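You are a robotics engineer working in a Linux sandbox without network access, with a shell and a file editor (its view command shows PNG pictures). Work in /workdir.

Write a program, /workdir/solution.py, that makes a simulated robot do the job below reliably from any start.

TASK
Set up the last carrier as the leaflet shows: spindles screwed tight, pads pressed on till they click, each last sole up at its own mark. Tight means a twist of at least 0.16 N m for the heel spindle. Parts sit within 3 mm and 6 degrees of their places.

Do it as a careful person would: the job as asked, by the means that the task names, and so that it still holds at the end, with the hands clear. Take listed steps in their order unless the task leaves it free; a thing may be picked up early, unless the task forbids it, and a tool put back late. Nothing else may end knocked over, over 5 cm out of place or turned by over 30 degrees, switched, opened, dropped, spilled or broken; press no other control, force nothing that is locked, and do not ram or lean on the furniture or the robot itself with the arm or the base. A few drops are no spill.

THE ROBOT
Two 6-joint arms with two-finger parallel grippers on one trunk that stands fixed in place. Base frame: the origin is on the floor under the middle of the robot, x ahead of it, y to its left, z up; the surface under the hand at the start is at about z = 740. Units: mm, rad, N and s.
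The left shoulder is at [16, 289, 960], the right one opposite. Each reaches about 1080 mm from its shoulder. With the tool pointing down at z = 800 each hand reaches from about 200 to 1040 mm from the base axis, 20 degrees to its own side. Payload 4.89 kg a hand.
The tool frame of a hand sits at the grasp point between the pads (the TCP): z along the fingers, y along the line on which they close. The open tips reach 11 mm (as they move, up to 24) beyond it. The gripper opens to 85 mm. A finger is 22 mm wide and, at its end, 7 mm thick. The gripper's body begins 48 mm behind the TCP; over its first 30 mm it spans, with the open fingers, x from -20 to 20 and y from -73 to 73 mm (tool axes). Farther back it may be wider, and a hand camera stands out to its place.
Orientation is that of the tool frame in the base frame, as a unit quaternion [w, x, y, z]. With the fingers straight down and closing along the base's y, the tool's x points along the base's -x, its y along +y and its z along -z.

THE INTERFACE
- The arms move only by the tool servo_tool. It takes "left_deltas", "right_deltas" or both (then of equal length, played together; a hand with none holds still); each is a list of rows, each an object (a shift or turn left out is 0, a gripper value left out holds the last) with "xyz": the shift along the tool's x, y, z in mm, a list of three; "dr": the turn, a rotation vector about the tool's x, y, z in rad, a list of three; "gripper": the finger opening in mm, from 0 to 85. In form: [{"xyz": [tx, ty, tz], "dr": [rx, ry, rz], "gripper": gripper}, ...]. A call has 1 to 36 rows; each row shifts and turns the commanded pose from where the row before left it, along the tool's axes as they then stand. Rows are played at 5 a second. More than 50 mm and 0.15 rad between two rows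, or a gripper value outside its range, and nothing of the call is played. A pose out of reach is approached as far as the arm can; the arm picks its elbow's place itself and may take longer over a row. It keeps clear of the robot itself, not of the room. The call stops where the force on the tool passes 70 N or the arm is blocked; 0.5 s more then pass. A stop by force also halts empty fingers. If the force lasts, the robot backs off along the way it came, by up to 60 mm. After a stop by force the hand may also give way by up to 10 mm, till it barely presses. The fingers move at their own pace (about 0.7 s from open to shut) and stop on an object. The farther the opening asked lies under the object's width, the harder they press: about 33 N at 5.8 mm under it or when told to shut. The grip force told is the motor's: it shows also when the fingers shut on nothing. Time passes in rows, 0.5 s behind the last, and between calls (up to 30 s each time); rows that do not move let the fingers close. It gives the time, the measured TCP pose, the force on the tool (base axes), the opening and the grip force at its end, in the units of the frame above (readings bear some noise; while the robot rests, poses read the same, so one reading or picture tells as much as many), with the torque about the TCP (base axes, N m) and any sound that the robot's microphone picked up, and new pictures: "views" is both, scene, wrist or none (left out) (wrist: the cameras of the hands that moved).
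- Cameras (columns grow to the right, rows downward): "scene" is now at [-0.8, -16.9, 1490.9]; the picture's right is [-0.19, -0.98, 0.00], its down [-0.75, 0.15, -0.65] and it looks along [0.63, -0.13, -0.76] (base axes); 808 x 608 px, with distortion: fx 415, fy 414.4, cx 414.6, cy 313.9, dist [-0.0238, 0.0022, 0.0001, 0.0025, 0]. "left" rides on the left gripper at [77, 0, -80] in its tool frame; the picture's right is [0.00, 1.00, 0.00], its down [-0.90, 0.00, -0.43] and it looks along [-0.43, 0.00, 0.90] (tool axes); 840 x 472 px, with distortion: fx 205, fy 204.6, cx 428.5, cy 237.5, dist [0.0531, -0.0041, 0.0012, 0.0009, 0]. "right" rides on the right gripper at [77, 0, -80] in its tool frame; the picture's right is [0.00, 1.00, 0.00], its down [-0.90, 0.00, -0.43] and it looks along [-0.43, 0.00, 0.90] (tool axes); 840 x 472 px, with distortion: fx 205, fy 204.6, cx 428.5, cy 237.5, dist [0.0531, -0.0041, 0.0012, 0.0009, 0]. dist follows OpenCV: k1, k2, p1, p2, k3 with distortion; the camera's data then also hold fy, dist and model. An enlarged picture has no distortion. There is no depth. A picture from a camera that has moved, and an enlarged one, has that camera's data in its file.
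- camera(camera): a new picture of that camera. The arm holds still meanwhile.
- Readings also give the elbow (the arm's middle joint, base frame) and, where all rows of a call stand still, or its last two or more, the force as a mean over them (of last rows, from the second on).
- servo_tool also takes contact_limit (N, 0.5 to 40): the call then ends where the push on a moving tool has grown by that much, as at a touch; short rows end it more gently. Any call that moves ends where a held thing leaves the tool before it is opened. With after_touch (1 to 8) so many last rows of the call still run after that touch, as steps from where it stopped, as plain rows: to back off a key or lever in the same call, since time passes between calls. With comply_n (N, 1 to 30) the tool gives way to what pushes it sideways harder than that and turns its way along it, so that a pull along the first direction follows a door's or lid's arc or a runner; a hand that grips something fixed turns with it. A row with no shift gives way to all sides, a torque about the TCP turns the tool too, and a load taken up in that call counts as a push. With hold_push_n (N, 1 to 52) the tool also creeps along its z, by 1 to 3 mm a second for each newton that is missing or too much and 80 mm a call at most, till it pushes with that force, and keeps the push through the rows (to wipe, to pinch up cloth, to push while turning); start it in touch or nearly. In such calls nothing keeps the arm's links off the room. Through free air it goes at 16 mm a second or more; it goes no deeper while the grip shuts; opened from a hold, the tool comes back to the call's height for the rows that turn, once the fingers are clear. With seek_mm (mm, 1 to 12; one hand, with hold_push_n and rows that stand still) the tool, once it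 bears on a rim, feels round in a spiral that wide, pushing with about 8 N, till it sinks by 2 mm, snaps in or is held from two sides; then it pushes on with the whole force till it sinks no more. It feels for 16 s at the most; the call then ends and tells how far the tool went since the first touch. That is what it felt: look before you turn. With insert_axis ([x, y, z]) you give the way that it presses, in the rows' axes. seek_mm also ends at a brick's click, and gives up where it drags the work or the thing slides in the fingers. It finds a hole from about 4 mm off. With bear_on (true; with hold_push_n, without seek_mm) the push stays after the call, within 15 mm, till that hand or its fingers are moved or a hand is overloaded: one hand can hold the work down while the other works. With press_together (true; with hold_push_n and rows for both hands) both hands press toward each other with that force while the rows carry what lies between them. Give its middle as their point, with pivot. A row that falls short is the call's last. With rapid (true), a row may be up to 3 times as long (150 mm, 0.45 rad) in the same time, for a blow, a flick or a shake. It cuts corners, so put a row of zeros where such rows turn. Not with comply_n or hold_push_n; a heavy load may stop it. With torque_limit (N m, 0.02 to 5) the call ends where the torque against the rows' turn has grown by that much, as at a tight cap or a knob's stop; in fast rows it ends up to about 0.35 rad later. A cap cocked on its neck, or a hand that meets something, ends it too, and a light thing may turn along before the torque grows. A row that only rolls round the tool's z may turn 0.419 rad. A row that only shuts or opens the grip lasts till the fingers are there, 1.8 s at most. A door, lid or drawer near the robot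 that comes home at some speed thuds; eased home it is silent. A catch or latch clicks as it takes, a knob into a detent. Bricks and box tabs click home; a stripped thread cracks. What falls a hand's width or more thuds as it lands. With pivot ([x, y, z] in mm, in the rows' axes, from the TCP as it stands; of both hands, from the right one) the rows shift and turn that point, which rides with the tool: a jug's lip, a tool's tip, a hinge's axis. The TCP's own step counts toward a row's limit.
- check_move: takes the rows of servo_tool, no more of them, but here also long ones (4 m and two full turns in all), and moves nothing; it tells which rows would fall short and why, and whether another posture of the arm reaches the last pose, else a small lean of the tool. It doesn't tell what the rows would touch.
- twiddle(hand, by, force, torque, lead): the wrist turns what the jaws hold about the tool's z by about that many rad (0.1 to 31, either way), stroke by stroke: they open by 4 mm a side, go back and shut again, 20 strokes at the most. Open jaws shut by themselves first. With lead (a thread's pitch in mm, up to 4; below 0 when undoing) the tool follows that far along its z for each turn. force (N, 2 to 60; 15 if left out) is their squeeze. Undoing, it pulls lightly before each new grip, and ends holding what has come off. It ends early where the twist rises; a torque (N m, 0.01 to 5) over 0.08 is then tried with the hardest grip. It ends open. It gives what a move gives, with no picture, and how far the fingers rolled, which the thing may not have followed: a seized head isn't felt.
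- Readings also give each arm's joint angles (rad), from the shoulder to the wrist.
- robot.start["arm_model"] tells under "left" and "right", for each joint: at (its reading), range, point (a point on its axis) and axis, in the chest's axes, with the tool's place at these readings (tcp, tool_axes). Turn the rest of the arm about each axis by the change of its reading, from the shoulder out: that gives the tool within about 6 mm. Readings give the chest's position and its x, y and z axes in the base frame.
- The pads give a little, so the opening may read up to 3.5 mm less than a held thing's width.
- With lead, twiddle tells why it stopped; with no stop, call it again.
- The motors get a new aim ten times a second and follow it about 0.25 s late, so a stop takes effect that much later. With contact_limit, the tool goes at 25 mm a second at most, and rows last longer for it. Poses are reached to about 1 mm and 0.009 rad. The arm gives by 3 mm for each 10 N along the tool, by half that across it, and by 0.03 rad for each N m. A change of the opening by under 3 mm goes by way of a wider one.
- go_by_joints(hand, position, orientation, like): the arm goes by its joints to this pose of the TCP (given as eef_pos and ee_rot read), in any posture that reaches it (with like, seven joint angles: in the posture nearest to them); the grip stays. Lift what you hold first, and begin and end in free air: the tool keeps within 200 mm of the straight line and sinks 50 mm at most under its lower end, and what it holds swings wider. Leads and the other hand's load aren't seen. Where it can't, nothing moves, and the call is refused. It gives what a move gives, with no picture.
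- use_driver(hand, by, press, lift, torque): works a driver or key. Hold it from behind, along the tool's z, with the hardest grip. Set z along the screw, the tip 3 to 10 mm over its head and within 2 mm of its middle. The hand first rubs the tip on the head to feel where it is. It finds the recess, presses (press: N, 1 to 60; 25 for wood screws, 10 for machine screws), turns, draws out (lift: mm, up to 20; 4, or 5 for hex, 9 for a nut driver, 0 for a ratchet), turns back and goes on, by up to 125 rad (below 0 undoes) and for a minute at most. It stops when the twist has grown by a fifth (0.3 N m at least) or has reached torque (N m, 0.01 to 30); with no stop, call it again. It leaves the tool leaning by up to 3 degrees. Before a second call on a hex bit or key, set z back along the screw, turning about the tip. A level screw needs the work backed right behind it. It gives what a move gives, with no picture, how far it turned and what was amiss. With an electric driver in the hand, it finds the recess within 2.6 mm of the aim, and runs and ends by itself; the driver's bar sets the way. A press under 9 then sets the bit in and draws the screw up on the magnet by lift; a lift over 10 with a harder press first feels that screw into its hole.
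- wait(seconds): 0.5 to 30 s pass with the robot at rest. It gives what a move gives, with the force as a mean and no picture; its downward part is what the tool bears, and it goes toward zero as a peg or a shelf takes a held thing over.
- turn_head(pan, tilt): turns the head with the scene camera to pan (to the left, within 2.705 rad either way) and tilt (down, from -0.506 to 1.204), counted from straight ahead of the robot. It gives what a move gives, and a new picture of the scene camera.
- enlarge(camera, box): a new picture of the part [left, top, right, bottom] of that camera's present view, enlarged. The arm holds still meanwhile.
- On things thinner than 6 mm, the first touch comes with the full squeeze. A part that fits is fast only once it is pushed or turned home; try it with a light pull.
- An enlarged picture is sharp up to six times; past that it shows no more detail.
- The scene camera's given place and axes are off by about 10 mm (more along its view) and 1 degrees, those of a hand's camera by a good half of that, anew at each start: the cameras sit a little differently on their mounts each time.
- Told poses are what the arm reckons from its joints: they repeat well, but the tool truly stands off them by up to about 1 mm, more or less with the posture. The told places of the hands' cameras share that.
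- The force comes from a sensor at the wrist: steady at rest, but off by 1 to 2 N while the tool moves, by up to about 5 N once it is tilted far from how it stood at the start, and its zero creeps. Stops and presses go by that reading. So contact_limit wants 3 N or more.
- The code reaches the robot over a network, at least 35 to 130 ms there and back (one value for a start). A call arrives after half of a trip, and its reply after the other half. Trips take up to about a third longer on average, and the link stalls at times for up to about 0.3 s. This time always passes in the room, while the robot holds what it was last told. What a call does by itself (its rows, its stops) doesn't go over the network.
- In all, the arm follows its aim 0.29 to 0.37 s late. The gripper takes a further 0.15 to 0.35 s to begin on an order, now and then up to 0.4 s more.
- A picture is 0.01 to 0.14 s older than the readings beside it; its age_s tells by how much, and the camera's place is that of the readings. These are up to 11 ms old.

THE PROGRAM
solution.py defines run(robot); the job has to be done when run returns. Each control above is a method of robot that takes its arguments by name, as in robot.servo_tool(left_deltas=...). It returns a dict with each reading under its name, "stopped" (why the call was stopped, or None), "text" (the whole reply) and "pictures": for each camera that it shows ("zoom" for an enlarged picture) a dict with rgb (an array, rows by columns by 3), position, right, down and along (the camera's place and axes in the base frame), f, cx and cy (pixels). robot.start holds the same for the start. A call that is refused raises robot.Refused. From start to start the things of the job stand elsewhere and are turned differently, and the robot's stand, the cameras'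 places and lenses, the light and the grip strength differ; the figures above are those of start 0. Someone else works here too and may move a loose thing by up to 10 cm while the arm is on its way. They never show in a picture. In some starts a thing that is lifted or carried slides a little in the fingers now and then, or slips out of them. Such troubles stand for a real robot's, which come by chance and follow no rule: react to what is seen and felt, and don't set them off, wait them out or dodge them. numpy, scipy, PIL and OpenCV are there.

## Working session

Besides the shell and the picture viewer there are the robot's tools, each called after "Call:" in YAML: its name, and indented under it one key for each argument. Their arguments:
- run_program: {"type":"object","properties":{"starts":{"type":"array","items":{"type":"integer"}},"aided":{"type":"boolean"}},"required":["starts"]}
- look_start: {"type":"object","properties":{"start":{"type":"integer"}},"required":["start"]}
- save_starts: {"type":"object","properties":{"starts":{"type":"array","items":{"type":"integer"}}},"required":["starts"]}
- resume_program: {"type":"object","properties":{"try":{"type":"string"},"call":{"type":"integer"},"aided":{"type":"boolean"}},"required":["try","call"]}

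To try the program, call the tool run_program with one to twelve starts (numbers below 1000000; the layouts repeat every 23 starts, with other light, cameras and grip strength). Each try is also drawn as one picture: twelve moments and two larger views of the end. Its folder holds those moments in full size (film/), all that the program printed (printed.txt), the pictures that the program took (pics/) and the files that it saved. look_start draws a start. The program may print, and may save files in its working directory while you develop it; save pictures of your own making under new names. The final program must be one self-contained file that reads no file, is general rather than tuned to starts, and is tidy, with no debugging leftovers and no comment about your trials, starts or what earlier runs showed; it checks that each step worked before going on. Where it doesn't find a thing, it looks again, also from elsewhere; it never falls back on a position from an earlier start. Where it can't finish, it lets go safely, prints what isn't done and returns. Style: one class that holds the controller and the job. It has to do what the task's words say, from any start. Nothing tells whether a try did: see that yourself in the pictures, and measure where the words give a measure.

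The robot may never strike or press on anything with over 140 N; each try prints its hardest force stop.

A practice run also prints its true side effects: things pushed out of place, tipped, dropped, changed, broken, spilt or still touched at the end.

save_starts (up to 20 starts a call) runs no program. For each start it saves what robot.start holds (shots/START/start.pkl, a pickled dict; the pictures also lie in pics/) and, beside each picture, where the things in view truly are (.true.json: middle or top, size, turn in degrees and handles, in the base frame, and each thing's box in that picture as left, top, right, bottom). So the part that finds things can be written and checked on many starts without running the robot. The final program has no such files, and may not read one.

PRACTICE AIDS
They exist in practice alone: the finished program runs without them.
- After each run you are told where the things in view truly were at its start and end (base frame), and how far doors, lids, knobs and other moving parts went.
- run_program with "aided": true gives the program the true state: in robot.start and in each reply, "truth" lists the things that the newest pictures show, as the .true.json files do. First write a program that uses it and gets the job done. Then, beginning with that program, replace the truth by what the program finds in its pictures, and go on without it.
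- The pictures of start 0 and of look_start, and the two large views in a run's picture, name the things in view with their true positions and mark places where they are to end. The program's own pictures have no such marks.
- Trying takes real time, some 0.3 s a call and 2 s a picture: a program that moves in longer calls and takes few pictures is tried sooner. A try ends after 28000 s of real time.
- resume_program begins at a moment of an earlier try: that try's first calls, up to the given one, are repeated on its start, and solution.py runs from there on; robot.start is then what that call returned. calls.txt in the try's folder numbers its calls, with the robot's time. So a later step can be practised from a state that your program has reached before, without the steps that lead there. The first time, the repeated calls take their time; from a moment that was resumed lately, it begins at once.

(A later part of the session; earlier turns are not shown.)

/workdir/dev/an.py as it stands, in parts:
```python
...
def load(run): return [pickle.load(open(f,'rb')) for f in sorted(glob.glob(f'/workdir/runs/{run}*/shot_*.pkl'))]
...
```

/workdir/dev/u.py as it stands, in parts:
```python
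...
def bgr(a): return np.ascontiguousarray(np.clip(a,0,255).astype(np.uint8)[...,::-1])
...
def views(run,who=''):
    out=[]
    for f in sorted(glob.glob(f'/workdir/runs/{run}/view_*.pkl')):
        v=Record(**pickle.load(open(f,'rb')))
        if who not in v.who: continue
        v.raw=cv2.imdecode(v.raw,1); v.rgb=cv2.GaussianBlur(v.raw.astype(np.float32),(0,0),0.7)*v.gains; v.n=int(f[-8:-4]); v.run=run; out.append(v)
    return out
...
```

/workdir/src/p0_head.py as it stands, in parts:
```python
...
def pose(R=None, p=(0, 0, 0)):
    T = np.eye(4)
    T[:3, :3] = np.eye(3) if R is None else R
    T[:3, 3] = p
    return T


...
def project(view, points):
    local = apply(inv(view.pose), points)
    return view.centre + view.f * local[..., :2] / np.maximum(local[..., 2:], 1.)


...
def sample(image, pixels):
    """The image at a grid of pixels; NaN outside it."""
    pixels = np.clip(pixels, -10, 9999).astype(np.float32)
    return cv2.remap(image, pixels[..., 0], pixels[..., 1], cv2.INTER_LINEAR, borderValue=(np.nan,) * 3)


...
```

```bash
cd /workdir; tail -30 runs/012_start7/log.txt | cut -c1-330; ls runs/012_start0 runs/012_start7; cat mont.py
```

```text
   74.6 35 touch/touch_plate/feel r 14 {'contact_limit': 4} [182.11  16.14  28.96] F [ 1.2 -0.2  0.5] Mz 0.01 w 8.8 0.0 stopped in row 11 (right hand): the force on the tool changed by as much as was asked; the commanded pose now 
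   76.3 36 touch/touch_plate/move r 5  [182.2   15.74 126.86] F [ 1.6 -0.1 -0.4] Mz -0.01 w 8.8 0.1
   79.5 37 run/travel/move r 11  [ 110.31 -209.73  259.67] F [ 1.4  0.1 -0.6] Mz -0.01 w 8.8 0.0
   79.5 38 look right <module>/run
   82.0 39 run/travel/move r 8  [ 330.41 -209.82  259.67] F [ 1.3  0.5 -1. ] Mz 0.0 w 8.8 0.0
   82.0 40 look right <module>/run
   83.8 41 run/travel/move r 5  [329.8  -99.92 259.57] F [ 1.4  0.2 -0.1] Mz 0.01 w 8.8 0.0
   83.8 42 look right <module>/run
   89.3 43 park/travel/move r 23  [1090.69 -105.88  355.17] F [ 1.5 -0.6 -0.4] Mz 0.0 w 8.8 0.1
   89.3 -0.8 0 0 260:2.79 left hand would fall short: row 1 (row 1: the arm would meet the robot's body; short by 43.0 mm and 0.105 rad; no clear posture reaches the last pose from here; it does w
   89.3 -0.8 0 2.5 260:2.79 left hand would fall short: row 1 (row 1: the arm would meet the robot's body; short by 45.0 mm and 0.122 rad; no clear posture reaches the last pose from here; it does w
   89.3 -0.8 -0.5 0 220:2.55 200:2.61
   89.3 -0.8 0.5 0 400:2.75 left hand would fall short: row 1 (row 1: the arm would meet the robot's body; short by 121.0 mm and 0.262 rad; another posture of the arm reaches the last pose)
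   89.3 -0.3 0 0 260:2.79 left hand would fall short: row 1 (row 1: the arm would meet the robot's body; short by 13.0 mm and 0.017 rad; no clear posture reaches the last pose from here; it does w
   89.3 -0.3 0 2.5 260:2.79 left hand would fall short: row 1 (row 1: the arm would meet the robot's body; short by 13.0 mm and 0.052 rad; no clear posture reaches the last pose from here; it does w
   89.3 -0.3 -0.5 0 220:2.55 200:2.61
   89.3 -0.3 0.5 0 380:2.81 left hand would fall short: row 1 (row 1: the arm would meet the robot's body; short by 62.0 mm and 0.122 rad; no clear posture reaches the last pose from here; it does w
   89.3 0.2 0 0 260:2.79 left hand would fall short: row 1 (row 1: the arm would meet the robot's body; short by 7.0 mm and 0.0 rad; no clear posture reaches the last pose from here; it does with
   89.3 0.2 0 2.5 260:2.79 left hand would fall short: row 1 (row 1: the arm would meet the robot's body; short by 6.0 mm and 0.035 rad; no clear posture reaches the last pose from here; it does wi
   89.3 0.2 -0.5 0 220:2.55 200:2.61
   89.3 0.2 0.5 0 380:2.81 left hand would fall short: row 1 (row 1: the arm would meet the robot's body; short by 34.0 mm and 0.052 rad; no clear posture reaches the last pose from here; it does w
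   89.3 0.7 0 0 260:2.79 left hand would fall short: row 1 (row 1: the arm would meet the robot's body; short by 6.0 mm and 0.0 rad; no clear posture reaches the last pose from here; it does with
   89.3 0.7 0 2.5 260:2.79 left hand would fall short: row 1 (row 1: the arm would meet the robot's body; short by 6.0 mm and 0.052 rad; no clear posture reaches the last pose from here; it does wi
   89.3 0.7 -0.5 0 220:2.55 200:2.61
   89.3 0.7 0.5 0 380:2.81 left hand would fall short: row 1 (row 1: the arm would meet the robot's body; short by 31.0 mm and 0.052 rad; no clear posture reaches the last pose from here; it does w
   89.3 1.2 0 0 260:2.79 left hand would fall short: row 1 (row 1: the arm would meet the robot's body; short by 9.0 mm and 0.017 rad; no clear posture reaches the last pose from here; it does wi
   89.3 1.2 0 2.5 460:2.26 left hand would fall short: row 1 (row 1: joint 6 at its end (1 is at the shoulder); short by 128.0 mm and 0.89 rad; another posture of the arm reaches the last pose)
   89.3 1.2 -0.5 0 220:2.55 200:2.61
   89.3 1.2 0.5 0 380:2.81 left hand would fall short: row 1 (row 1: the arm would meet the robot's body; short by 51.0 mm and 0.122 rad; no clear posture reaches the last pose from here; it does w
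   89.3 44 look scene <module>/run
runs/012_start0:
calls.txt
film
film.png
log.txt
pics
printed.txt
solution.py
state_survey.pkl
view_0005.pkl
view_0007.pkl
view_0009.pkl
view_0011.pkl
view_0013.pkl
view_0019.pkl
view_0021.pkl
view_0023.pkl
view_0026.pkl
view_0028.pkl
view_0030.pkl
view_0032.pkl
view_0038.pkl
view_0040.pkl
view_0042.pkl
view_0044.pkl

runs/012_start7:
calls.txt
film
film.png
log.txt
pics
printed.txt
solution.py
state_survey.pkl
view_0005.pkl
view_0007.pkl
view_0009.pkl
view_0011.pkl
view_0013.pkl
view_0019.pkl
view_0021.pkl
view_0023.pkl
view_0026.pkl
view_0028.pkl
view_0030.pkl
view_0032.pkl
view_0038.pkl
view_0040.pkl
view_0042.pkl
view_0044.pkl
import cv2, numpy as np, sys
def mont(fs,out,cols=2,scale=1.0):
    ims=[cv2.imread(f) if isinstance(f,str) else f for f in fs]
    if scale!=1: ims=[cv2.resize(i,None,fx=scale,fy=scale,interpolation=cv2.INTER_AREA if scale<1 else cv2.INTER_CUBIC) for i in ims]
    h=max(i.shape[0] for i in ims); w=max(i.shape[1] for i in ims)
    rows=(len(ims)+cols-1)//cols
    m=np.zeros((rows*h,cols*w,3),np.uint8)
    for k,i in enumerate(ims): m[k//cols*h:k//cols*h+i.shape[0],k%cols*w:k%cols*w+i.shape[1]]=i
    cv2.imwrite(out,m)
if __name__=='__main__':
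    mont(sys.argv[4:],sys.argv[1],int(sys.argv[2]),float(sys.argv[3]))
```

```bash
cd /workdir; cat > dev/v1.py <<'EOF'
from u import *
import sys
run=sys.argv[1]
vs=views(run)
ims=[]
for v in vs:
    im=bgr(v.rgb); cv2.putText(im,f'{v.n} {v.camera} {v.who}',(5,20),0,0.7,(0,255,0),2); ims.append(cv2.resize(im,(630,354)))
    print(v.n,v.camera,v.who,v.raw.shape,round(v.f),v.pose[:3,3])
while len(ims)%3: ims.append(ims[0]*0)
cv2.imwrite('/tmp/a.png',np.vstack([np.hstack(ims[i:i+3]) for i in range(0,len(ims),3)]))
EOF
cd dev; python3 v1.py 012_start0
```

```text
5 scene find_plate/plate_views (609, 808, 3) 613 [ -0.8 -16.9 729.9]
7 left run/calibrate (475, 840, 3) 354 [  87.59 -123.38  309.1 ]
9 left run/calibrate (475, 840, 3) 377 [  21.43 -212.51  274.6 ]
11 left run/calibrate (475, 840, 3) 357 [ -61.04 -139.28  308.5 ]
13 left run/calibrate (475, 840, 3) 349 [-18.4  -71.29 329.8 ]
19 left <module>/run (475, 840, 3) 471 [-335.65 -282.9   335.95]
21 left <module>/run (475, 840, 3) 489 [-286.69 -204.74  333.77]
23 left <module>/run (475, 840, 3) 469 [-114.94 -285.51  333.2 ]
26 right run/calibrate (475, 840, 3) 340 [ 85.64  43.61 307.5 ]
28 right run/calibrate (475, 840, 3) 318 [131.15 -55.32 271.6 ]
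30 right run/calibrate (475, 840, 3) 346 [ 26.32 -91.93 306.5 ]
32 right run/calibrate (475, 840, 3) 354 [-11.98 -21.58 327.2 ]
38 right <module>/run (475, 840, 3) 478 [ 111.46 -281.5   341.68]
40 right <module>/run (475, 840, 3) 478 [ 329.67 -281.72  340.46]
42 right <module>/run (475, 840, 3) 478 [ 358.26 -166.27  342.06]
44 scene <module>/run (609, 808, 3) 681 [ 441.8  -625.26  739.  ]
```

View /tmp/a.png

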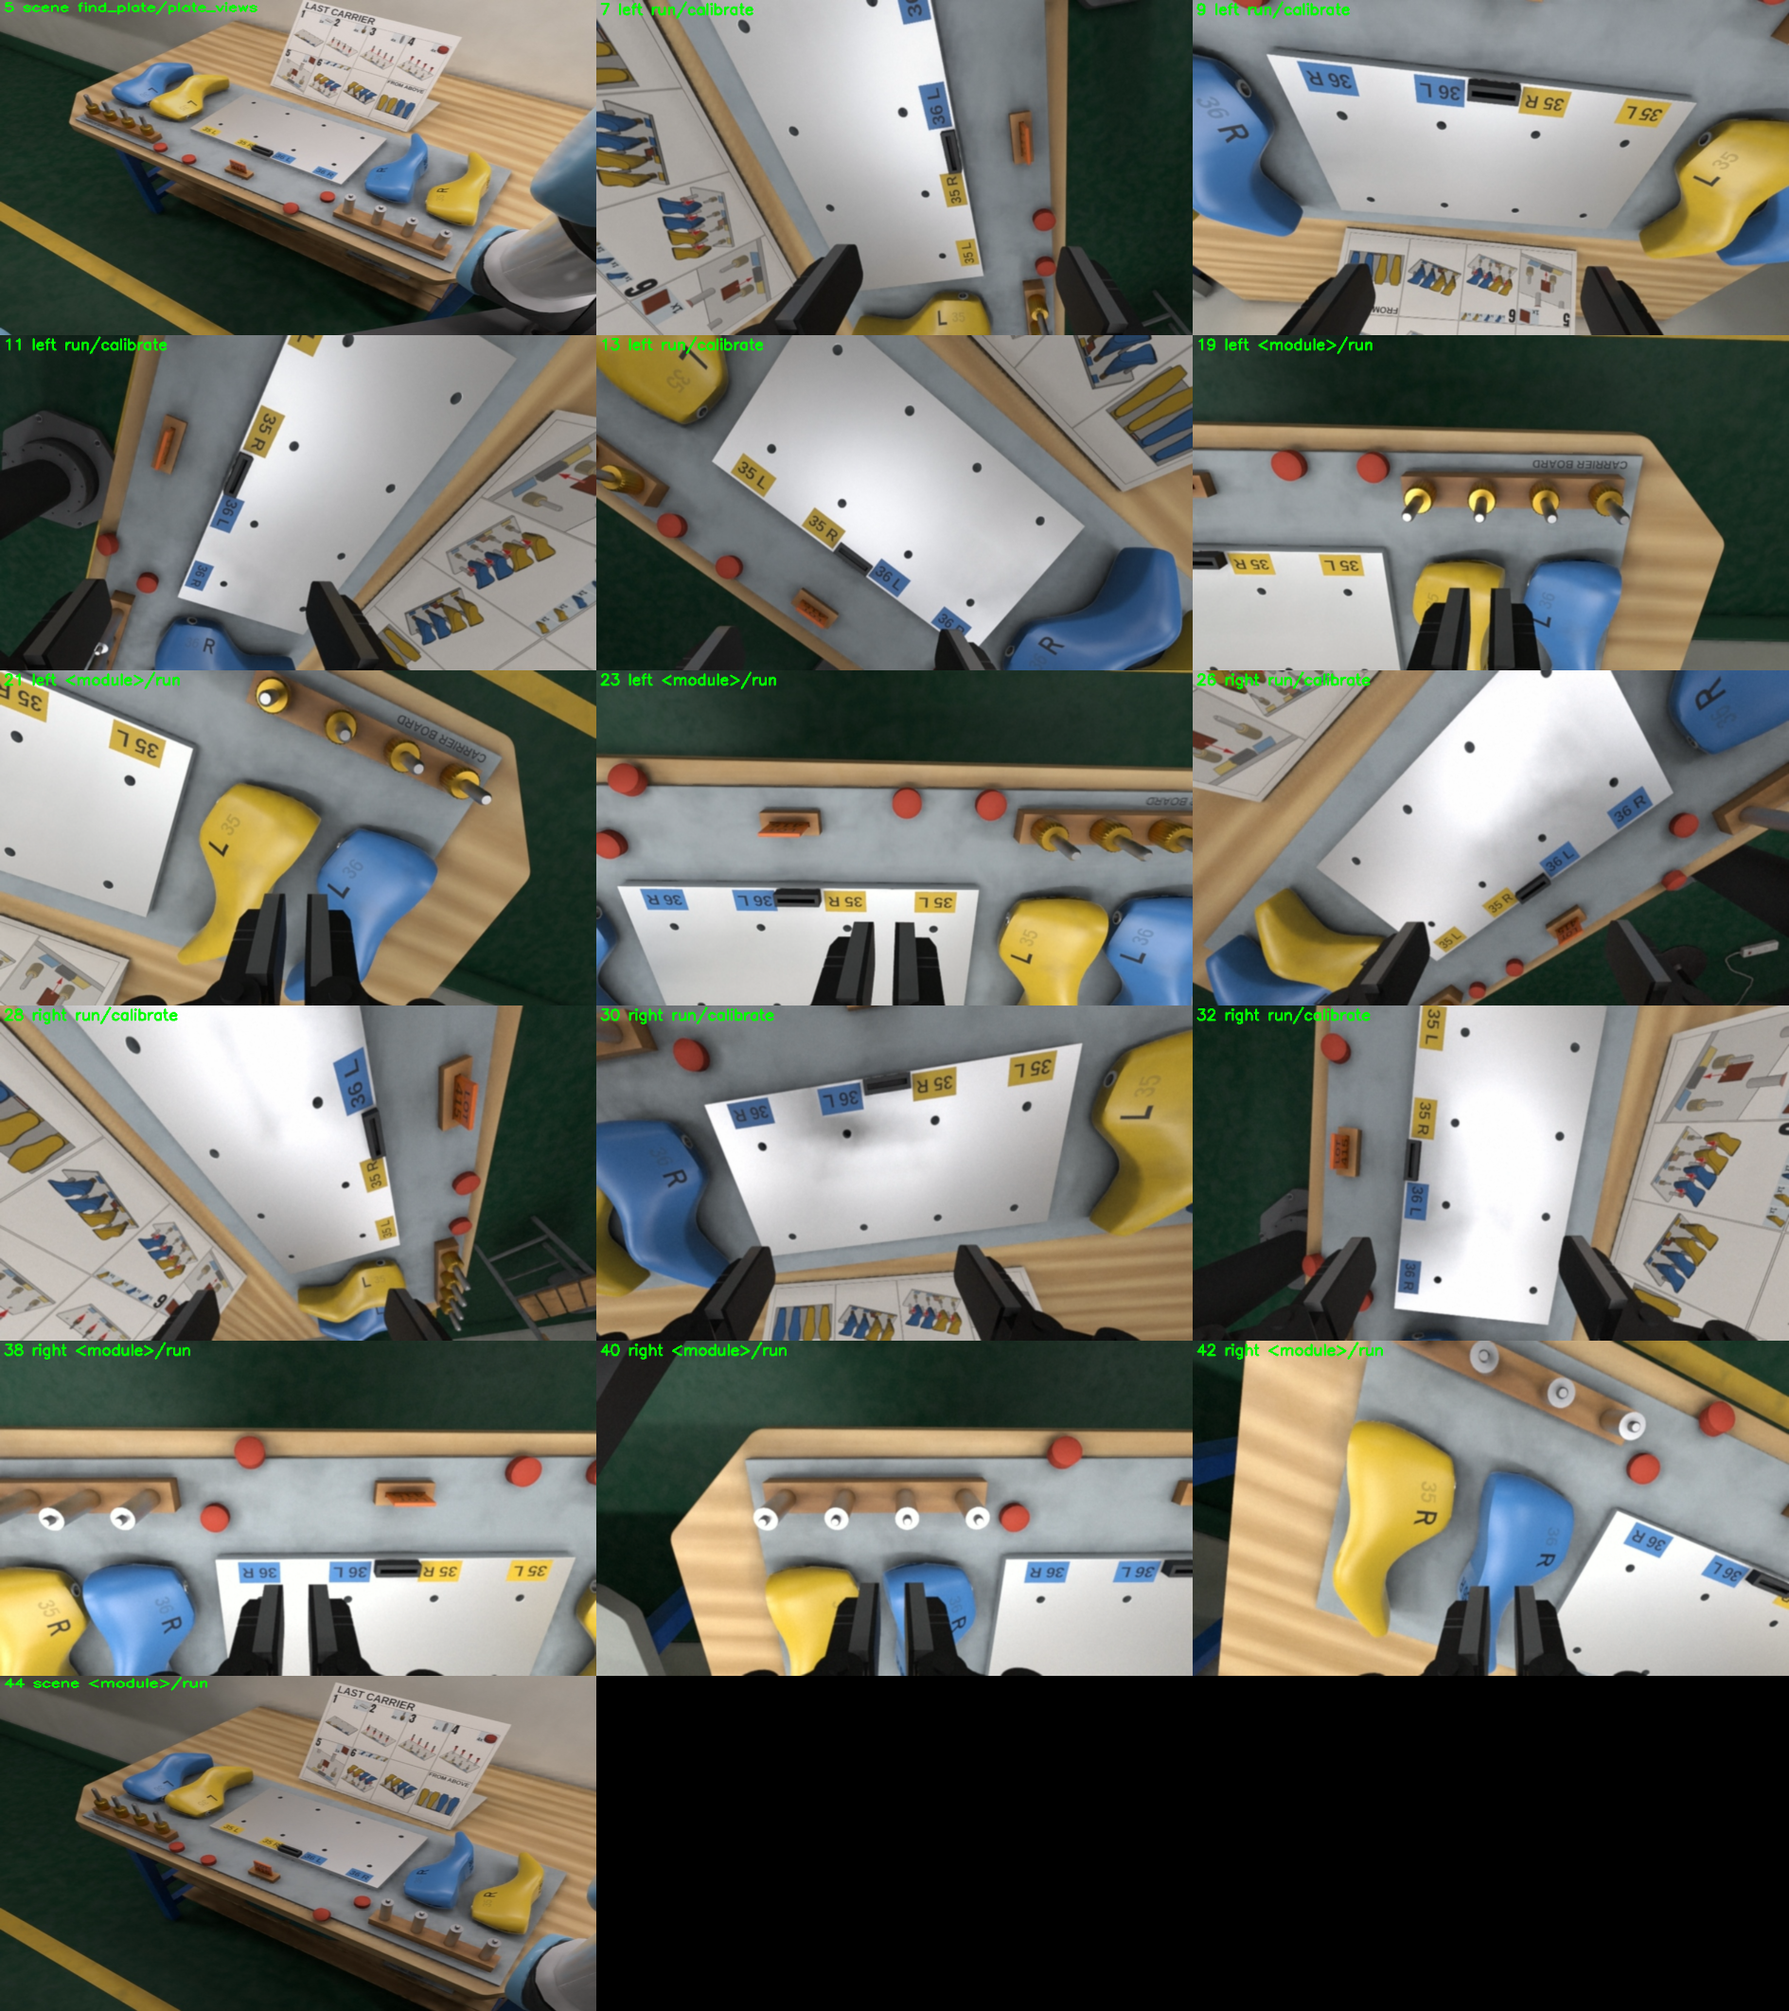

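```bash
cd /workdir/dev; cat > v2.py <<'EOF'
from u import *
ims=[]
for run in ('012_start7','012_start9','012_start33'):
  for v in views(run,'>/run'):
    if v.camera=='scene': continue
    im=bgr(v.rgb); cv2.putText(im,f'{run} {v.n} {v.camera}',(5,20),0,0.7,(0,255,0),2); ims.append(cv2.resize(im,(630,354),interpolation=cv2.INTER_AREA))
    print(run,v.n,v.camera,round(v.f),v.pose[:3,3],v.gains)
while len(ims)%3: ims.append(ims[0]*0)
cv2.imwrite('/tmp/a.png',np.vstack([np.hstack(ims[i:i+3]) for i in range(0,len(ims),3)]))
EOF
python3 v2.py; cat fitlast.py; python3 -c "
import pickle,glob
d=pickle.load(open('/workdir/runs/012_start0/view_0019.pkl','rb'))
for t in d['truth']: print(t)"
```

```text
012_start7 19 left 480 [-325.85 -285.2   342.35] [0.97 1.   1.03]
012_start7 21 left 480 [-297.62 -166.24  343.41] [0.97 1.   1.03]
012_start7 23 left 483 [-106.61 -282.68  344.12] [0.97 1.   1.03]
012_start7 38 right 483 [ 107.1  -286.54  342.63] [0.97 1.   1.03]
012_start7 40 right 482 [ 328.22 -286.13  343.24] [0.97 1.   1.03]
012_start7 42 right 483 [ 355.99 -171.06  343.42] [0.97 1.   1.03]
012_start9 19 left 485 [-326.69 -289.11  344.6 ] [1.03 0.99 0.98]
012_start9 21 left 485 [-295.46 -171.48  344.14] [1.03 0.99 0.98]
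012_start9 23 left 485 [-105.88 -290.72  344.21] [1.03 0.99 0.98]
012_start9 38 right 485 [ 113.3  -287.18  344.48] [1.04 1.   0.96]
012_start9 40 right 482 [ 333.07 -286.41  343.57] [1.04 1.   0.96]
012_start9 42 right 483 [ 362.96 -169.39  345.18] [1.04 1.   0.96]
012_start33 19 left 476 [-331.55 -285.72  336.09] [0.97 1.   1.03]
012_start33 21 left 520 [-253.26 -242.94  335.69] [0.97 1.   1.03]
012_start33 23 left 471 [-111.65 -284.04  335.  ] [0.97 1.   1.03]
012_start33 38 right 480 [ 110.58 -284.03  341.85] [0.97 0.99 1.05]
012_start33 40 right 480 [ 329.93 -284.47  341.74] [0.97 0.99 1.05]
012_start33 42 right 476 [ 358.71 -168.13  341.66] [0.97 0.99 1.05]
from an import *
from scipy.interpolate import PchipInterpolator, CubicSpline
from scipy.ndimage import map_coordinates
XS=np.array([0,2,7,16,30,48,66,84,102,120,138,156,176,196,214,225,229.])-114.5
FR=np.array([0,.1,.28,.5,.72,.9,1.])
def interp_mat(xs,xd): return CubicSpline(np.arange(len(xs)),np.eye(len(xs)),bc_type='natural')(xd)
ti=np.linspace(0,len(XS)-1,4*(len(XS)-1)+1); WX=interp_mat(XS,ti); XD=PchipInterpolator(np.arange(len(XS)),XS)(ti)
fi=np.linspace(0,len(FR)-1,2*(len(FR)-1)+1); WF=interp_mat(FR,fi); FD=WF@FR
def mesh(A):
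    B=WX@A; z=B[:,:1]+(B[:,1:2]-B[:,:1])*FD; c=B[:,2:3]+(B[:,3:4]-B[:,2:3])*FD; h=B[:,4:]@WF.T; x=XD[:,None]+0*z
    return np.concatenate([np.stack([x,c+h,z],-1),np.stack([x,c-h,z],-1)[:,::-1]],1)
def field(m):
    obj=(m==2).astype(np.uint8); bg=(m==0).astype(np.uint8); unk=(m==1).astype(np.uint8)
    sd=cv2.distanceTransform(1-obj,cv2.DIST_L2,5)-cv2.distanceTransform(obj,cv2.DIST_L2,5); sd-=0.5*np.sign(sd)
    sd=cv2.GaussianBlur(sd,(0,0),1.0)
    du=cv2.distanceTransform(1-unk,cv2.DIST_L2,5) if unk.any() else np.full(m.shape,999.)
    return sd,(du>np.abs(sd)+2.5)|((sd>0)&(du>2.5))
def outline(uv,shape):
    m=np.zeros(shape,np.uint8); q=np.round(uv*8).astype(np.int32)
    for i in range(len(q)-1): cv2.fillConvexPoly(m,cv2.convexHull(q[i:i+2].reshape(-1,2)),1,shift=3)
    d=cv2.distanceTransform(m,cv2.DIST_L2,3); f=uv.reshape(-1,2)
    ok=(f[:,0]>2)&(f[:,0]<shape[1]-3)&(f[:,1]>2)&(f[:,1]<shape[0]-3)
    return np.flatnonzero(ok&(map_coordinates(d,f.T[::-1],order=1)<1.3)),m
def lying(P,c,yaw,pitch=6.4,side=1):
    x=np.array([np.cos(np.radians(yaw)),np.sin(np.radians(yaw)),np.tan(np.radians(pitch))]); x=unit(x)
    z0=unit(np.cross(UP,x))*side; n=np.cross(x,z0)*side; a=np.arcsin(-0.208/n[2]); z=z0*np.cos(a)+n*np.sin(a)
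    return P@pose(np.array([x,np.cross(z,x),z]).T,c)
if __name__=='__main__':
    M,P=pickle.load(open('lastmasks.pkl','rb')); S=[s for s in load('005')+load('004') if s['tag']=='lasts']
    V=[]
    for s,(y,b,occ,C) in zip(S,M):
        for k,(o,other) in enumerate(((b,y),(y,b))):
            m=np.where(o,2,np.where(occ|(cv2.dilate(other.astype(np.uint8),np.ones((7,7)))>0),1,0)); V.append((k,s['pic'],C,m)+field(m))
    for p,C,m in pickle.load(open('lastviews.pkl','rb')): V.append((2,p,C,m)+field(m))
    u=XS+114.5
    A=np.c_[np.interp(u,[0,7,50,100,150,190,229],[-30,-42,-40,-38,-50,-35,-8]),np.interp(u,[0,7,16,30,80,100,130,170,229],[0,25,42,50,48,30,5,-5,5]),0*u,0*u,
            np.interp(u,[0,2,7,16,40,90,150,200,225,229],[5,12,20,26,29,30,42,36,26,20])[:,None]*[0.9,1,0.97,0.8,0.6,0.45,0.3]]
    X=pickle.load(open('hull2.pkl','rb')); ex=-unit([0.84,-0.12,0.53]); ez=np.array([-0.02,0.97,0.25]); ez=unit(ez-ex*(ez@ex))
    T=[lying(P,[280,4.5,779.4],98),lying(P,[411,4.5,779.4],98),pose(np.array([ex,np.cross(ez,ex),ez]).T,[12,4,12])]
    T0=[t.copy() for t in T]; sc=np.array([223/229,84/85,1.]); A0=A.copy()
    for it in range(26):
        N=mesh(A); rows=[];res=[]; nA=A.size; dN=np.stack([(mesh(A+e.reshape(A.shape))-N).reshape(-1,3) for e in np.eye(nA)*1e-3],-1)*1e3 if it>=4 else np.zeros((N.size//3,3,nA))
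        H=np.zeros((nA+18,nA+18)); g=np.zeros(nA+18); rms=[]; ims=[]
        for k,p,C,m,sd,valid in V:
            s=sc if k==1 else np.ones(3); uv=project(p,C,apply(T[k],N*s)); idx,mm=outline(uv,m.shape); f=uv.reshape(-1,2)[idx]; q=np.round(f).astype(int)
            idx=idx[valid[q[:,1],q[:,0]]]; Y=N.reshape(-1,3)[idx]*s; z=apply(inv(C)@T[k],Y)[:,2]/p['f']
            F=lambda Y: map_coordinates(sd,project(p,C,apply(T[k],Y)).T[::-1],order=1,mode='nearest')*z
            r=F(Y); G=np.stack([(F(Y+e)-F(Y-e))/0.6 for e in np.eye(3)*0.3],1)
            J=np.zeros((len(r),nA+18)); J[:,:nA]=np.einsum('ij,ijk->ik',G*s,dN[idx]); J[:,nA+6*k:nA+6*k+6]=np.c_[G,np.cross(Y,G)/100]
            w=1/(1+(r/max(0.6,8*0.8**it))**2); H+=J.T@(J*w[:,None]); g+=J.T@(w*r); rms.append(np.median(np.abs(r)))
            if it==25:
                v=bgr(p['rgb']).copy(); cv2.drawContours(v,cv2.findContours(mm,cv2.RETR_EXTERNAL,cv2.CHAIN_APPROX_NONE)[0],-1,(0,0,255),1); ims.append(v[:,100:740])
        n=len(XS); D2=np.zeros((n-2,n))
        for i in range(n-2): a,b=XS[i+1]-XS[i],XS[i+2]-XS[i+1]; D2[i,i:i+3]=np.array([1/a,-1/a-1/b,1/b])*min(a,b)
        E=np.zeros((5,11))
        for i in range(5): a,b=FR[i+1]-FR[i],FR[i+2]-FR[i+1]; E[i,4+i:7+i]=np.array([1/a,-1/a-1/b,1/b])*0.15*(0.4 if i in (0,4) else 1)
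        wt=np.ones(11); wt[2:4]=3
        L=np.r_[np.kron(D2,np.diag(wt))*0.35,np.kron(np.eye(n),E)*0.25,np.kron(np.eye(n),[[0,0,1,-1]+[0]*7])*0.3]
        H[:nA,:nA]+=L.T@L+np.eye(nA)*1.0; g[:nA]+=L.T@L@A.ravel()
        for k in range(3):
            sl=slice(nA+6*k,nA+6*k+6); E=inv(T0[k])@T[k]; wk=(1e-2 if k==2 else 300); H[sl,sl]+=np.eye(6)*wk; g[sl]+=wk*np.r_[E[:3,3],rotvec(E[:3,:3])*100]*(k<2)
        d=-np.linalg.solve(H,g); A+=d[:nA].reshape(A.shape)
        for k in range(3): e=d[nA+6*k:nA+6*k+6]; T[k]=T[k]@pose(rot(e[3:]/100),e[:3])
        if it%5==0: print(it,np.median(rms[:36]),np.median(rms[36:]))
    print(np.round(A,1)); N=mesh(A).reshape(-1,3); print(N.min(0),N.max(0))
    for k in range(3): E=inv(T0[k])@T[k]; print(E[:3,3],np.degrees(rotvec(E[:3,:3])),apply(T[k],N*(sc if k==1 else 1))[:,2].min())
    pickle.dump((A,T,P),open('lastmodel.pkl','wb')); mont(ims[:36:3]+ims[36::2],'../pics/m1.png',5,0.6)
{'name': 'carrier plate', 'centre': [760.0, -146.0, 763.0], 'size': [410.0, 215.0, 28.0], 'yaw': -134.0, 'tilt': 0, 'foot_top_z': [749.0, 777.0]}
{'name': 'toe post', 'centre': [448.0, -204.0, 799.0], 'size': [20.0, 20.0, 82.0], 'yaw': -134.0, 'tilt': 0, 'foot_top_z': [758.0, 840.0]}
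{'name': 'left-foot yellow last', 'centre': [960.0, 51.0, 779.0], 'size': [223.0, 84.0, 100.0], 'yaw': -52.0, 'tilt': 102, 'foot_top_z': [715.0, 842.0]}
{'name': 'toe post', 'centre': [406.0, -247.0, 799.0], 'size': [20.0, 20.0, 82.0], 'yaw': -134.0, 'tilt': 0, 'foot_top_z': [758.0, 840.0]}
{'name': 'right-foot yellow last', 'centre': [476.0, -442.0, 779.0], 'size': [223.0, 84.0, 100.0], 'yaw': -37.0, 'tilt': 102, 'foot_top_z': [715.0, 842.0]}
{'name': 'toe post', 'centre': [364.0, -290.0, 799.0], 'size': [20.0, 20.0, 82.0], 'yaw': -134.0, 'tilt': 0, 'foot_top_z': [758.0, 840.0]}
{'name': 'left-foot blue last', 'centre': [1050.0, 144.0, 779.0], 'size': [229.0, 85.0, 100.0], 'yaw': -52.0, 'tilt': 102, 'foot_top_z': [715.0, 844.0]}
{'name': 'toe post', 'centre': [322.0, -333.0, 799.0], 'size': [20.0, 20.0, 82.0], 'yaw': -134.0, 'tilt': 0, 'foot_top_z': [758.0, 840.0]}
{'name': 'right-foot blue last', 'centre': [567.0, -349.0, 779.0], 'size': [229.0, 85.0, 100.0], 'yaw': -37.0, 'tilt': 102, 'foot_top_z': [715.0, 844.0]}
{'name': 'lot tag', 'centre': [630.0, -18.0, 774.0], 'size': [40.0, 4.0, 46.0], 'yaw': -134.0, 'tilt': 0, 'foot_top_z': [751.0, 797.0]}
{'name': 'heel spindle', 'centre': [938.0, 296.0, 800.0], 'size': [28.0, 28.0, 82.0], 'yaw': -134.0, 'tilt': 0, 'foot_top_z': [759.0, 841.0]}
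{'name': 'toe pad', 'centre': [760.0, 144.0, 757.0], 'size': [30.0, 30.0, 16.0], 'yaw': 146.0, 'tilt': 0, 'foot_top_z': [749.0, 765.0]}
{'name': 'heel spindle', 'centre': [896.0, 253.0, 800.0], 'size': [28.0, 28.0, 82.0], 'yaw': -134.0, 'tilt': 0, 'foot_top_z': [759.0, 841.0]}
{'name': 'toe pad', 'centre': [699.0, 83.0, 757.0], 'size': [30.0, 30.0, 16.0], 'yaw': -12.0, 'tilt': 0, 'foot_top_z': [749.0, 765.0]}
{'name': 'heel spindle', 'centre': [854.0, 210.0, 800.0], 'size': [28.0, 28.0, 82.0], 'yaw': -134.0, 'tilt': 0, 'foot_top_z': [759.0, 841.0]}
{'name': 'toe pad', 'centre': [488.0, -103.0, 754.0], 'size': [30.0, 30.0, 16.0], 'yaw': -82.0, 'tilt': 31, 'foot_top_z': [737.0, 772.0]}
```

View /tmp/a.png

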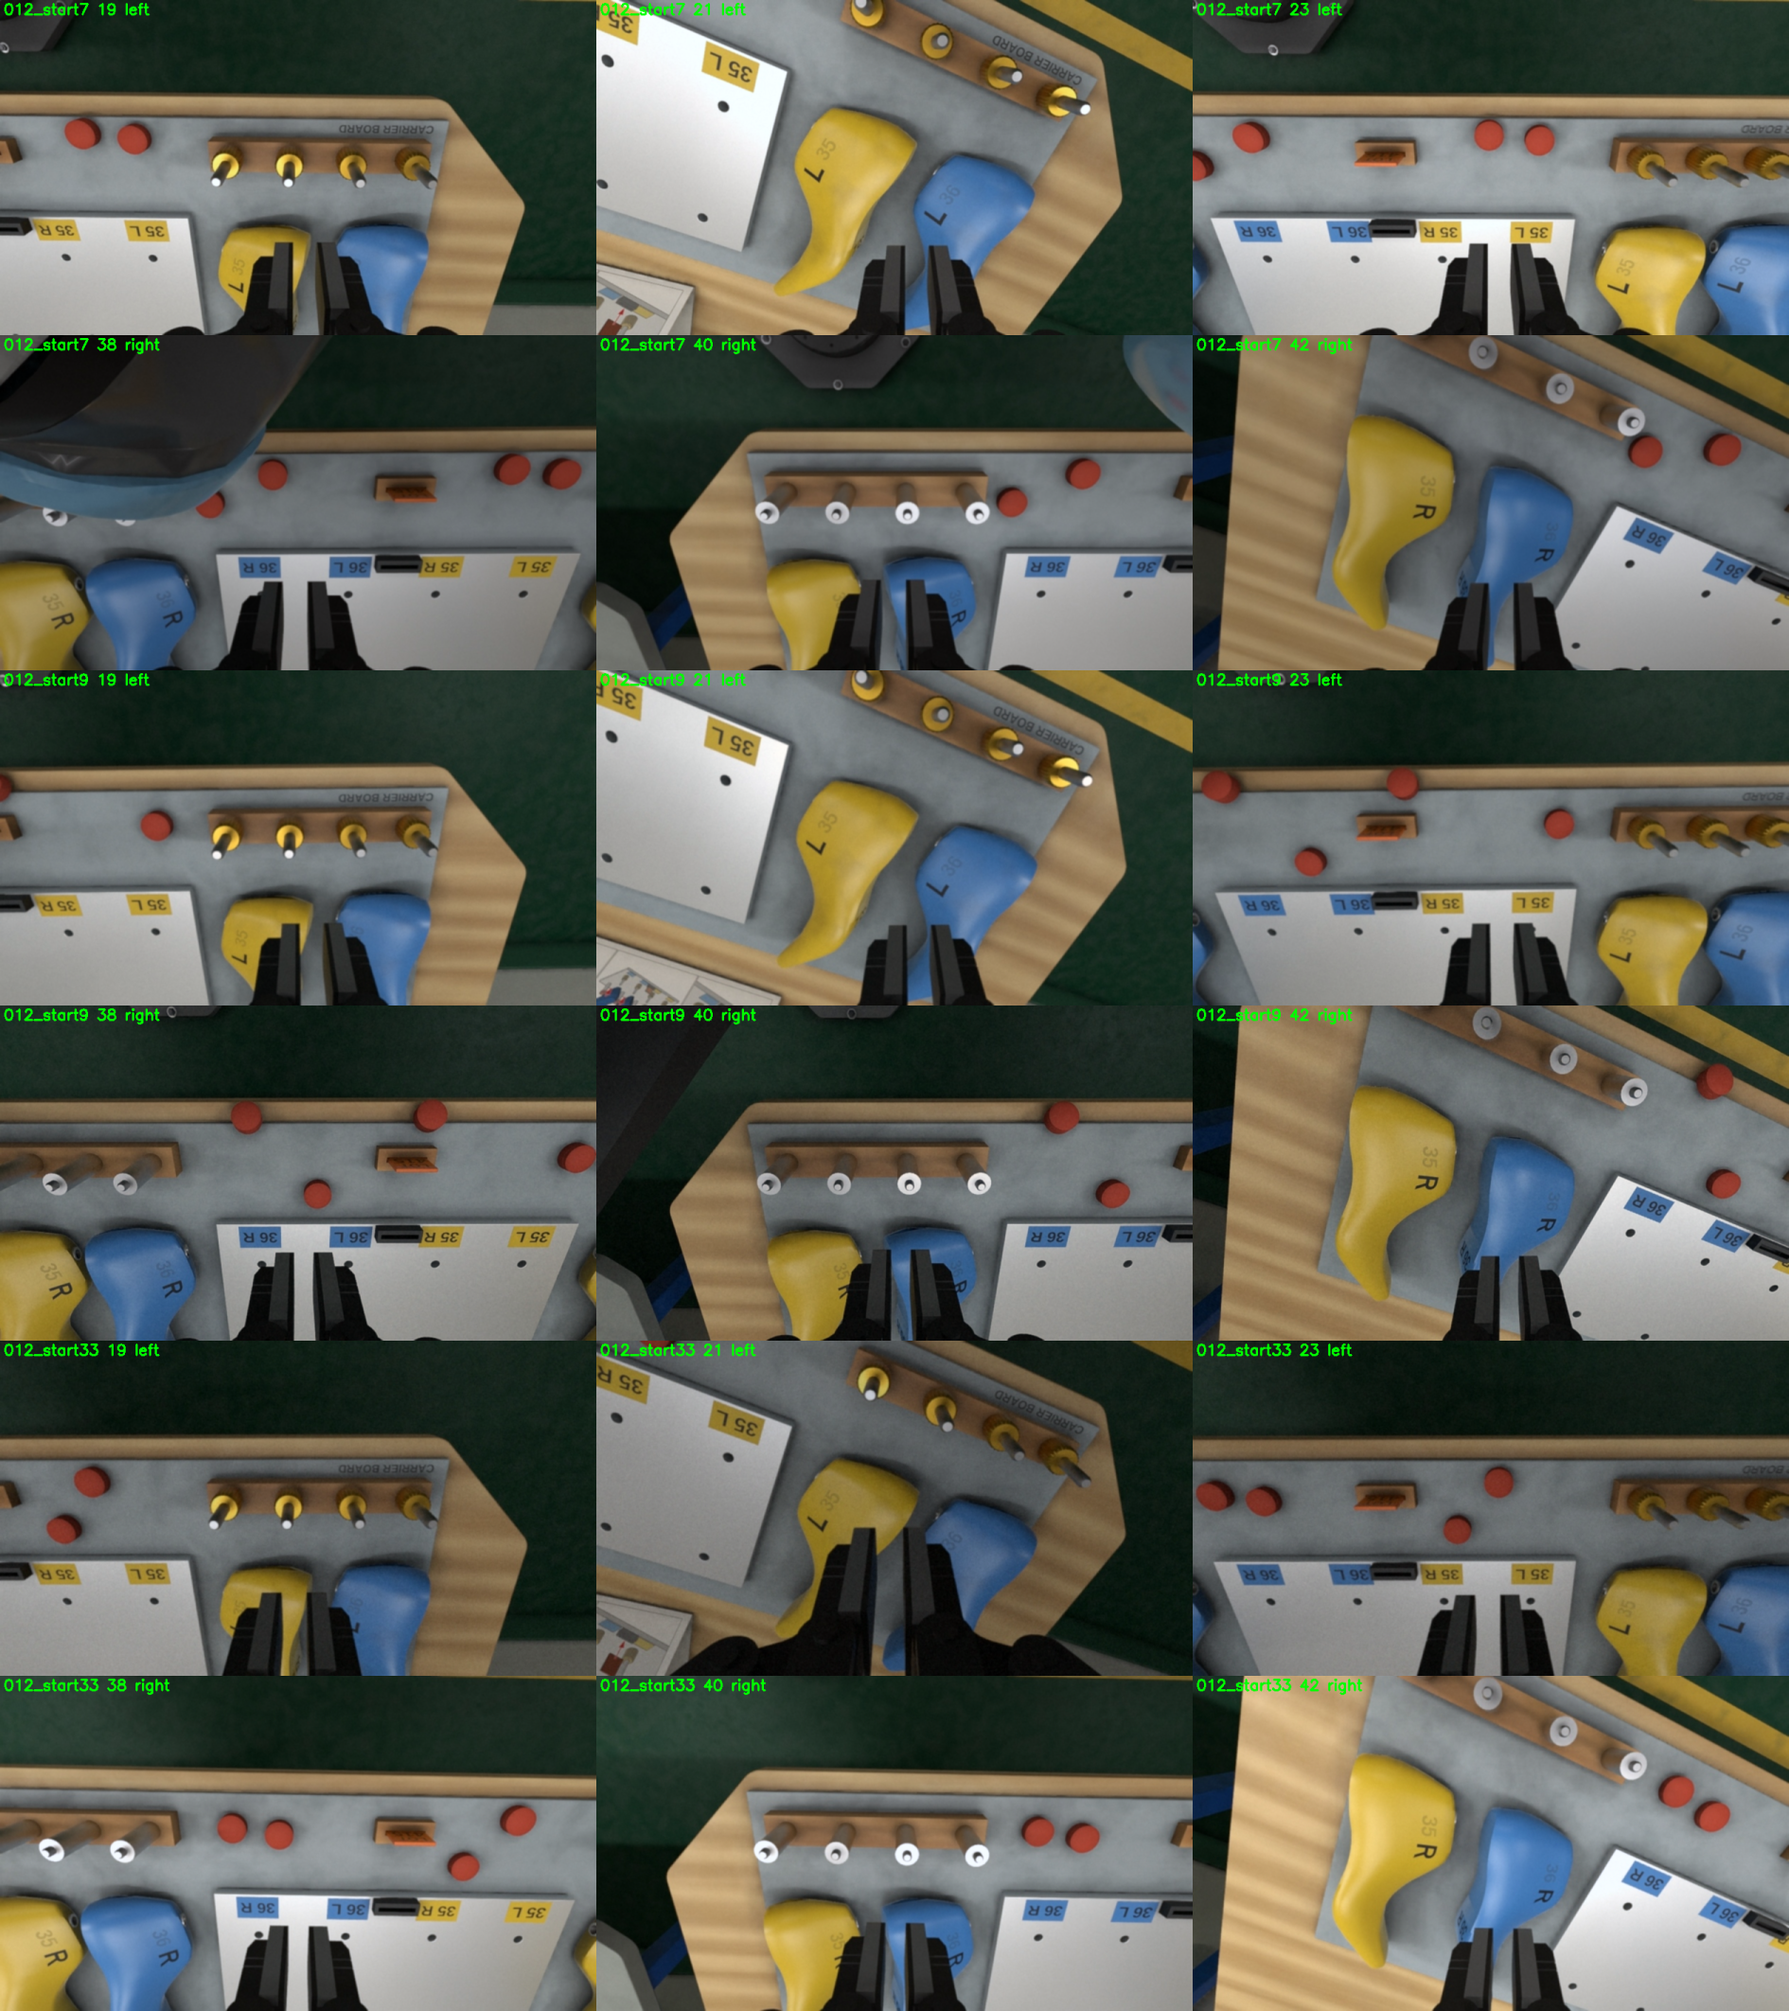

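```bash
cd /workdir/dev; python3 - <<'EOF'
from u import *
import json
for n in range(12):
    d=json.load(open(glob.glob(f'/workdir/shots/{n}/**/*scene*.true.json',recursive=True)[0]))
    d=d if isinstance(d,list) else d.get('things',d)
    print(n,[(t['centre'],t['yaw']) for t in d if 'plate' in t['name']])
# colour statistics
for run in ('012_start0','012_start7','012_start9','012_start33'):
  for v in views(run,'>/run')[:6]:
    out=[]
    for name,p in dict(knurl=[-320+9,-182.5,36],knurlside=[-260+8,-194,22],rack=[-290,-182,8],rack2=[290,-182,8],tag=[14,-184.5,30],tagtop=[0,-182.5,36],holder=[0,-190,2],table=[0,-235,-21],yl=[-280,-60,45],yr=[411,-60,45],bl=[-410,-70,45],br=[280,-60,45],mat=[-150,-125,-12],post=[327,-182.5,71],ylab=[-175,-90,0],blab=[175,-90,0]).items():
        c=sample(v.rgb,project(v,np.array(p,float))[None,None])[0,0]
        if np.isfinite(c).all(): 
            hsv=cv2.cvtColor(c[None,None]/255,cv2.COLOR_RGB2HSV)[0,0]; out.append(f'{name} {hsv[0]:.0f}/{hsv[1]:.2f}/{hsv[2]:.2f}')
    if v.n in (19,23,38,40): print(run[4:],v.n,' '.join(out))
EOF
```

```text
0 [([760.0, -146.0, 763.0], -134.0)]
1 [([797.0, -33.0, 763.0], -135.0)]
2 [([690.0, -68.0, 763.0], -135.0)]
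3 [([832.0, -68.0, 763.0], -135.0)]
4 [([765.0, -68.0, 763.0], -135.0)]
5 [([797.0, -104.0, 763.0], -135.0)]
6 [([761.0, -68.0, 763.0], -135.0)]
7 [([486.0, 490.0, 763.0], -90.0)]
8 [([690.0, -68.0, 763.0], -135.0)]
9 [([726.0, -104.0, 763.0], -135.0)]
10 [([832.0, -68.0, 763.0], -135.0)]
11 [([726.0, -104.0, 763.0], -135.0)]
start0 19 knurl 58/0.45/0.99 knurlside 25/0.42/0.49 rack 26/0.41/0.55 yl 112/0.01/0.21 bl 213/0.52/0.77 mat 194/0.06/0.62 ylab 46/0.65/0.84
start0 23 knurl 42/0.76/0.54 knurlside 31/0.75/0.38 rack 28/0.48/0.55 tag 22/0.68/0.49 tagtop 20/0.65/0.93 holder 27/0.48/0.42 table 35/0.39/0.73 yl 45/0.55/0.92 bl 216/0.36/0.87 mat 202/0.06/0.65 ylab 46/0.65/0.85 blab 214/0.50/0.75
start0 38 rack2 30/0.46/0.70 tag 22/0.74/0.63 tagtop 21/0.59/0.96 holder 26/0.51/0.42 table 34/0.39/0.83 yr 50/0.41/1.00 br 213/0.44/0.91 mat 192/0.07/0.70 post 106/0.01/0.97 ylab 46/0.68/0.94 blab 211/0.53/0.91
start0 40 rack2 30/0.43/0.71 yr 46/0.64/0.93 br 64/0.02/0.08 post 89/0.02/1.00 blab 212/0.55/0.87
start7 19 knurl 54/0.54/0.97 knurlside 26/0.50/0.42 rack 27/0.44/0.53 yl 46/0.73/0.37 bl 212/0.53/0.68 mat 192/0.06/0.59 ylab 46/0.67/0.80
start7 23 knurl 41/0.76/0.51 knurlside 33/0.74/0.40 rack 27/0.51/0.53 tag 22/0.70/0.49 tagtop 18/0.61/0.89 holder 27/0.50/0.37 table 35/0.39/0.72 yl 45/0.54/0.89 bl 215/0.35/0.81 mat 193/0.06/0.64 ylab 45/0.66/0.85 blab 213/0.52/0.71
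start7 38 rack2 203/0.40/0.44 tag 21/0.76/0.30 tagtop 19/0.67/0.57 holder 27/0.55/0.25 table 34/0.39/0.47 yr 44/0.44/0.65 br 214/0.45/0.56 mat 207/0.08/0.45 post 219/0.04/0.59 ylab 47/0.70/0.61 blab 213/0.58/0.55
start7 40 rack2 30/0.45/0.54 yr 46/0.65/0.67 br 14/0.05/0.12 post 226/0.04/0.94 blab 213/0.54/0.61
start9 19 knurl 44/0.70/1.01 knurlside 28/0.49/0.36 rack 26/0.42/0.47 yl 47/0.75/0.71 bl 213/0.54/0.63 mat 202/0.07/0.53 ylab 45/0.67/0.73
start9 23 knurl 42/0.77/0.43 knurlside 33/0.76/0.29 rack 28/0.49/0.42 tag 20/0.69/0.39 tagtop 19/0.65/0.74 holder 26/0.53/0.32 table 33/0.40/0.45 yl 45/0.56/0.73 bl 214/0.39/0.67 mat 207/0.07/0.52 ylab 46/0.66/0.69 blab 214/0.54/0.58
start9 38 rack2 30/0.50/0.42 tag 18/0.66/0.40 tagtop 20/0.62/0.68 holder 31/0.50/0.29 table 34/0.41/0.46 yr 44/0.48/0.69 br 212/0.47/0.62 mat 200/0.08/0.48 post 229/0.02/0.66 ylab 45/0.67/0.64 blab 213/0.55/0.60
start9 40 rack2 30/0.45/0.47 yr 46/0.65/0.65 br 149/0.06/0.08 post 197/0.01/0.87 blab 213/0.53/0.58
start33 19 knurl 47/0.64/0.88 knurlside 25/0.49/0.35 rack 27/0.42/0.41 yl 135/0.06/0.04 bl 215/0.53/0.57 mat 190/0.06/0.46 ylab 47/0.69/0.65
start33 23 knurl 42/0.82/0.36 knurlside 33/0.79/0.24 rack 31/0.52/0.36 tag 23/0.73/0.34 tagtop 19/0.66/0.62 holder 25/0.54/0.27 table 34/0.41/0.48 yl 45/0.56/0.64 bl 214/0.37/0.60 mat 203/0.07/0.45 ylab 46/0.68/0.58 blab 213/0.53/0.50
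start33 38 rack2 30/0.48/0.54 tag 22/0.77/0.49 tagtop 19/0.62/0.82 holder 27/0.55/0.33 table 35/0.39/0.69 yr 44/0.46/0.86 br 213/0.46/0.74 mat 192/0.07/0.56 post 218/0.06/0.94 ylab 47/0.70/0.76 blab 212/0.55/0.72
start33 40 rack2 30/0.45/0.60 yr 46/0.66/0.76 br 51/0.18/0.08 post 224/0.08/1.05 blab 212/0.54/0.68
```

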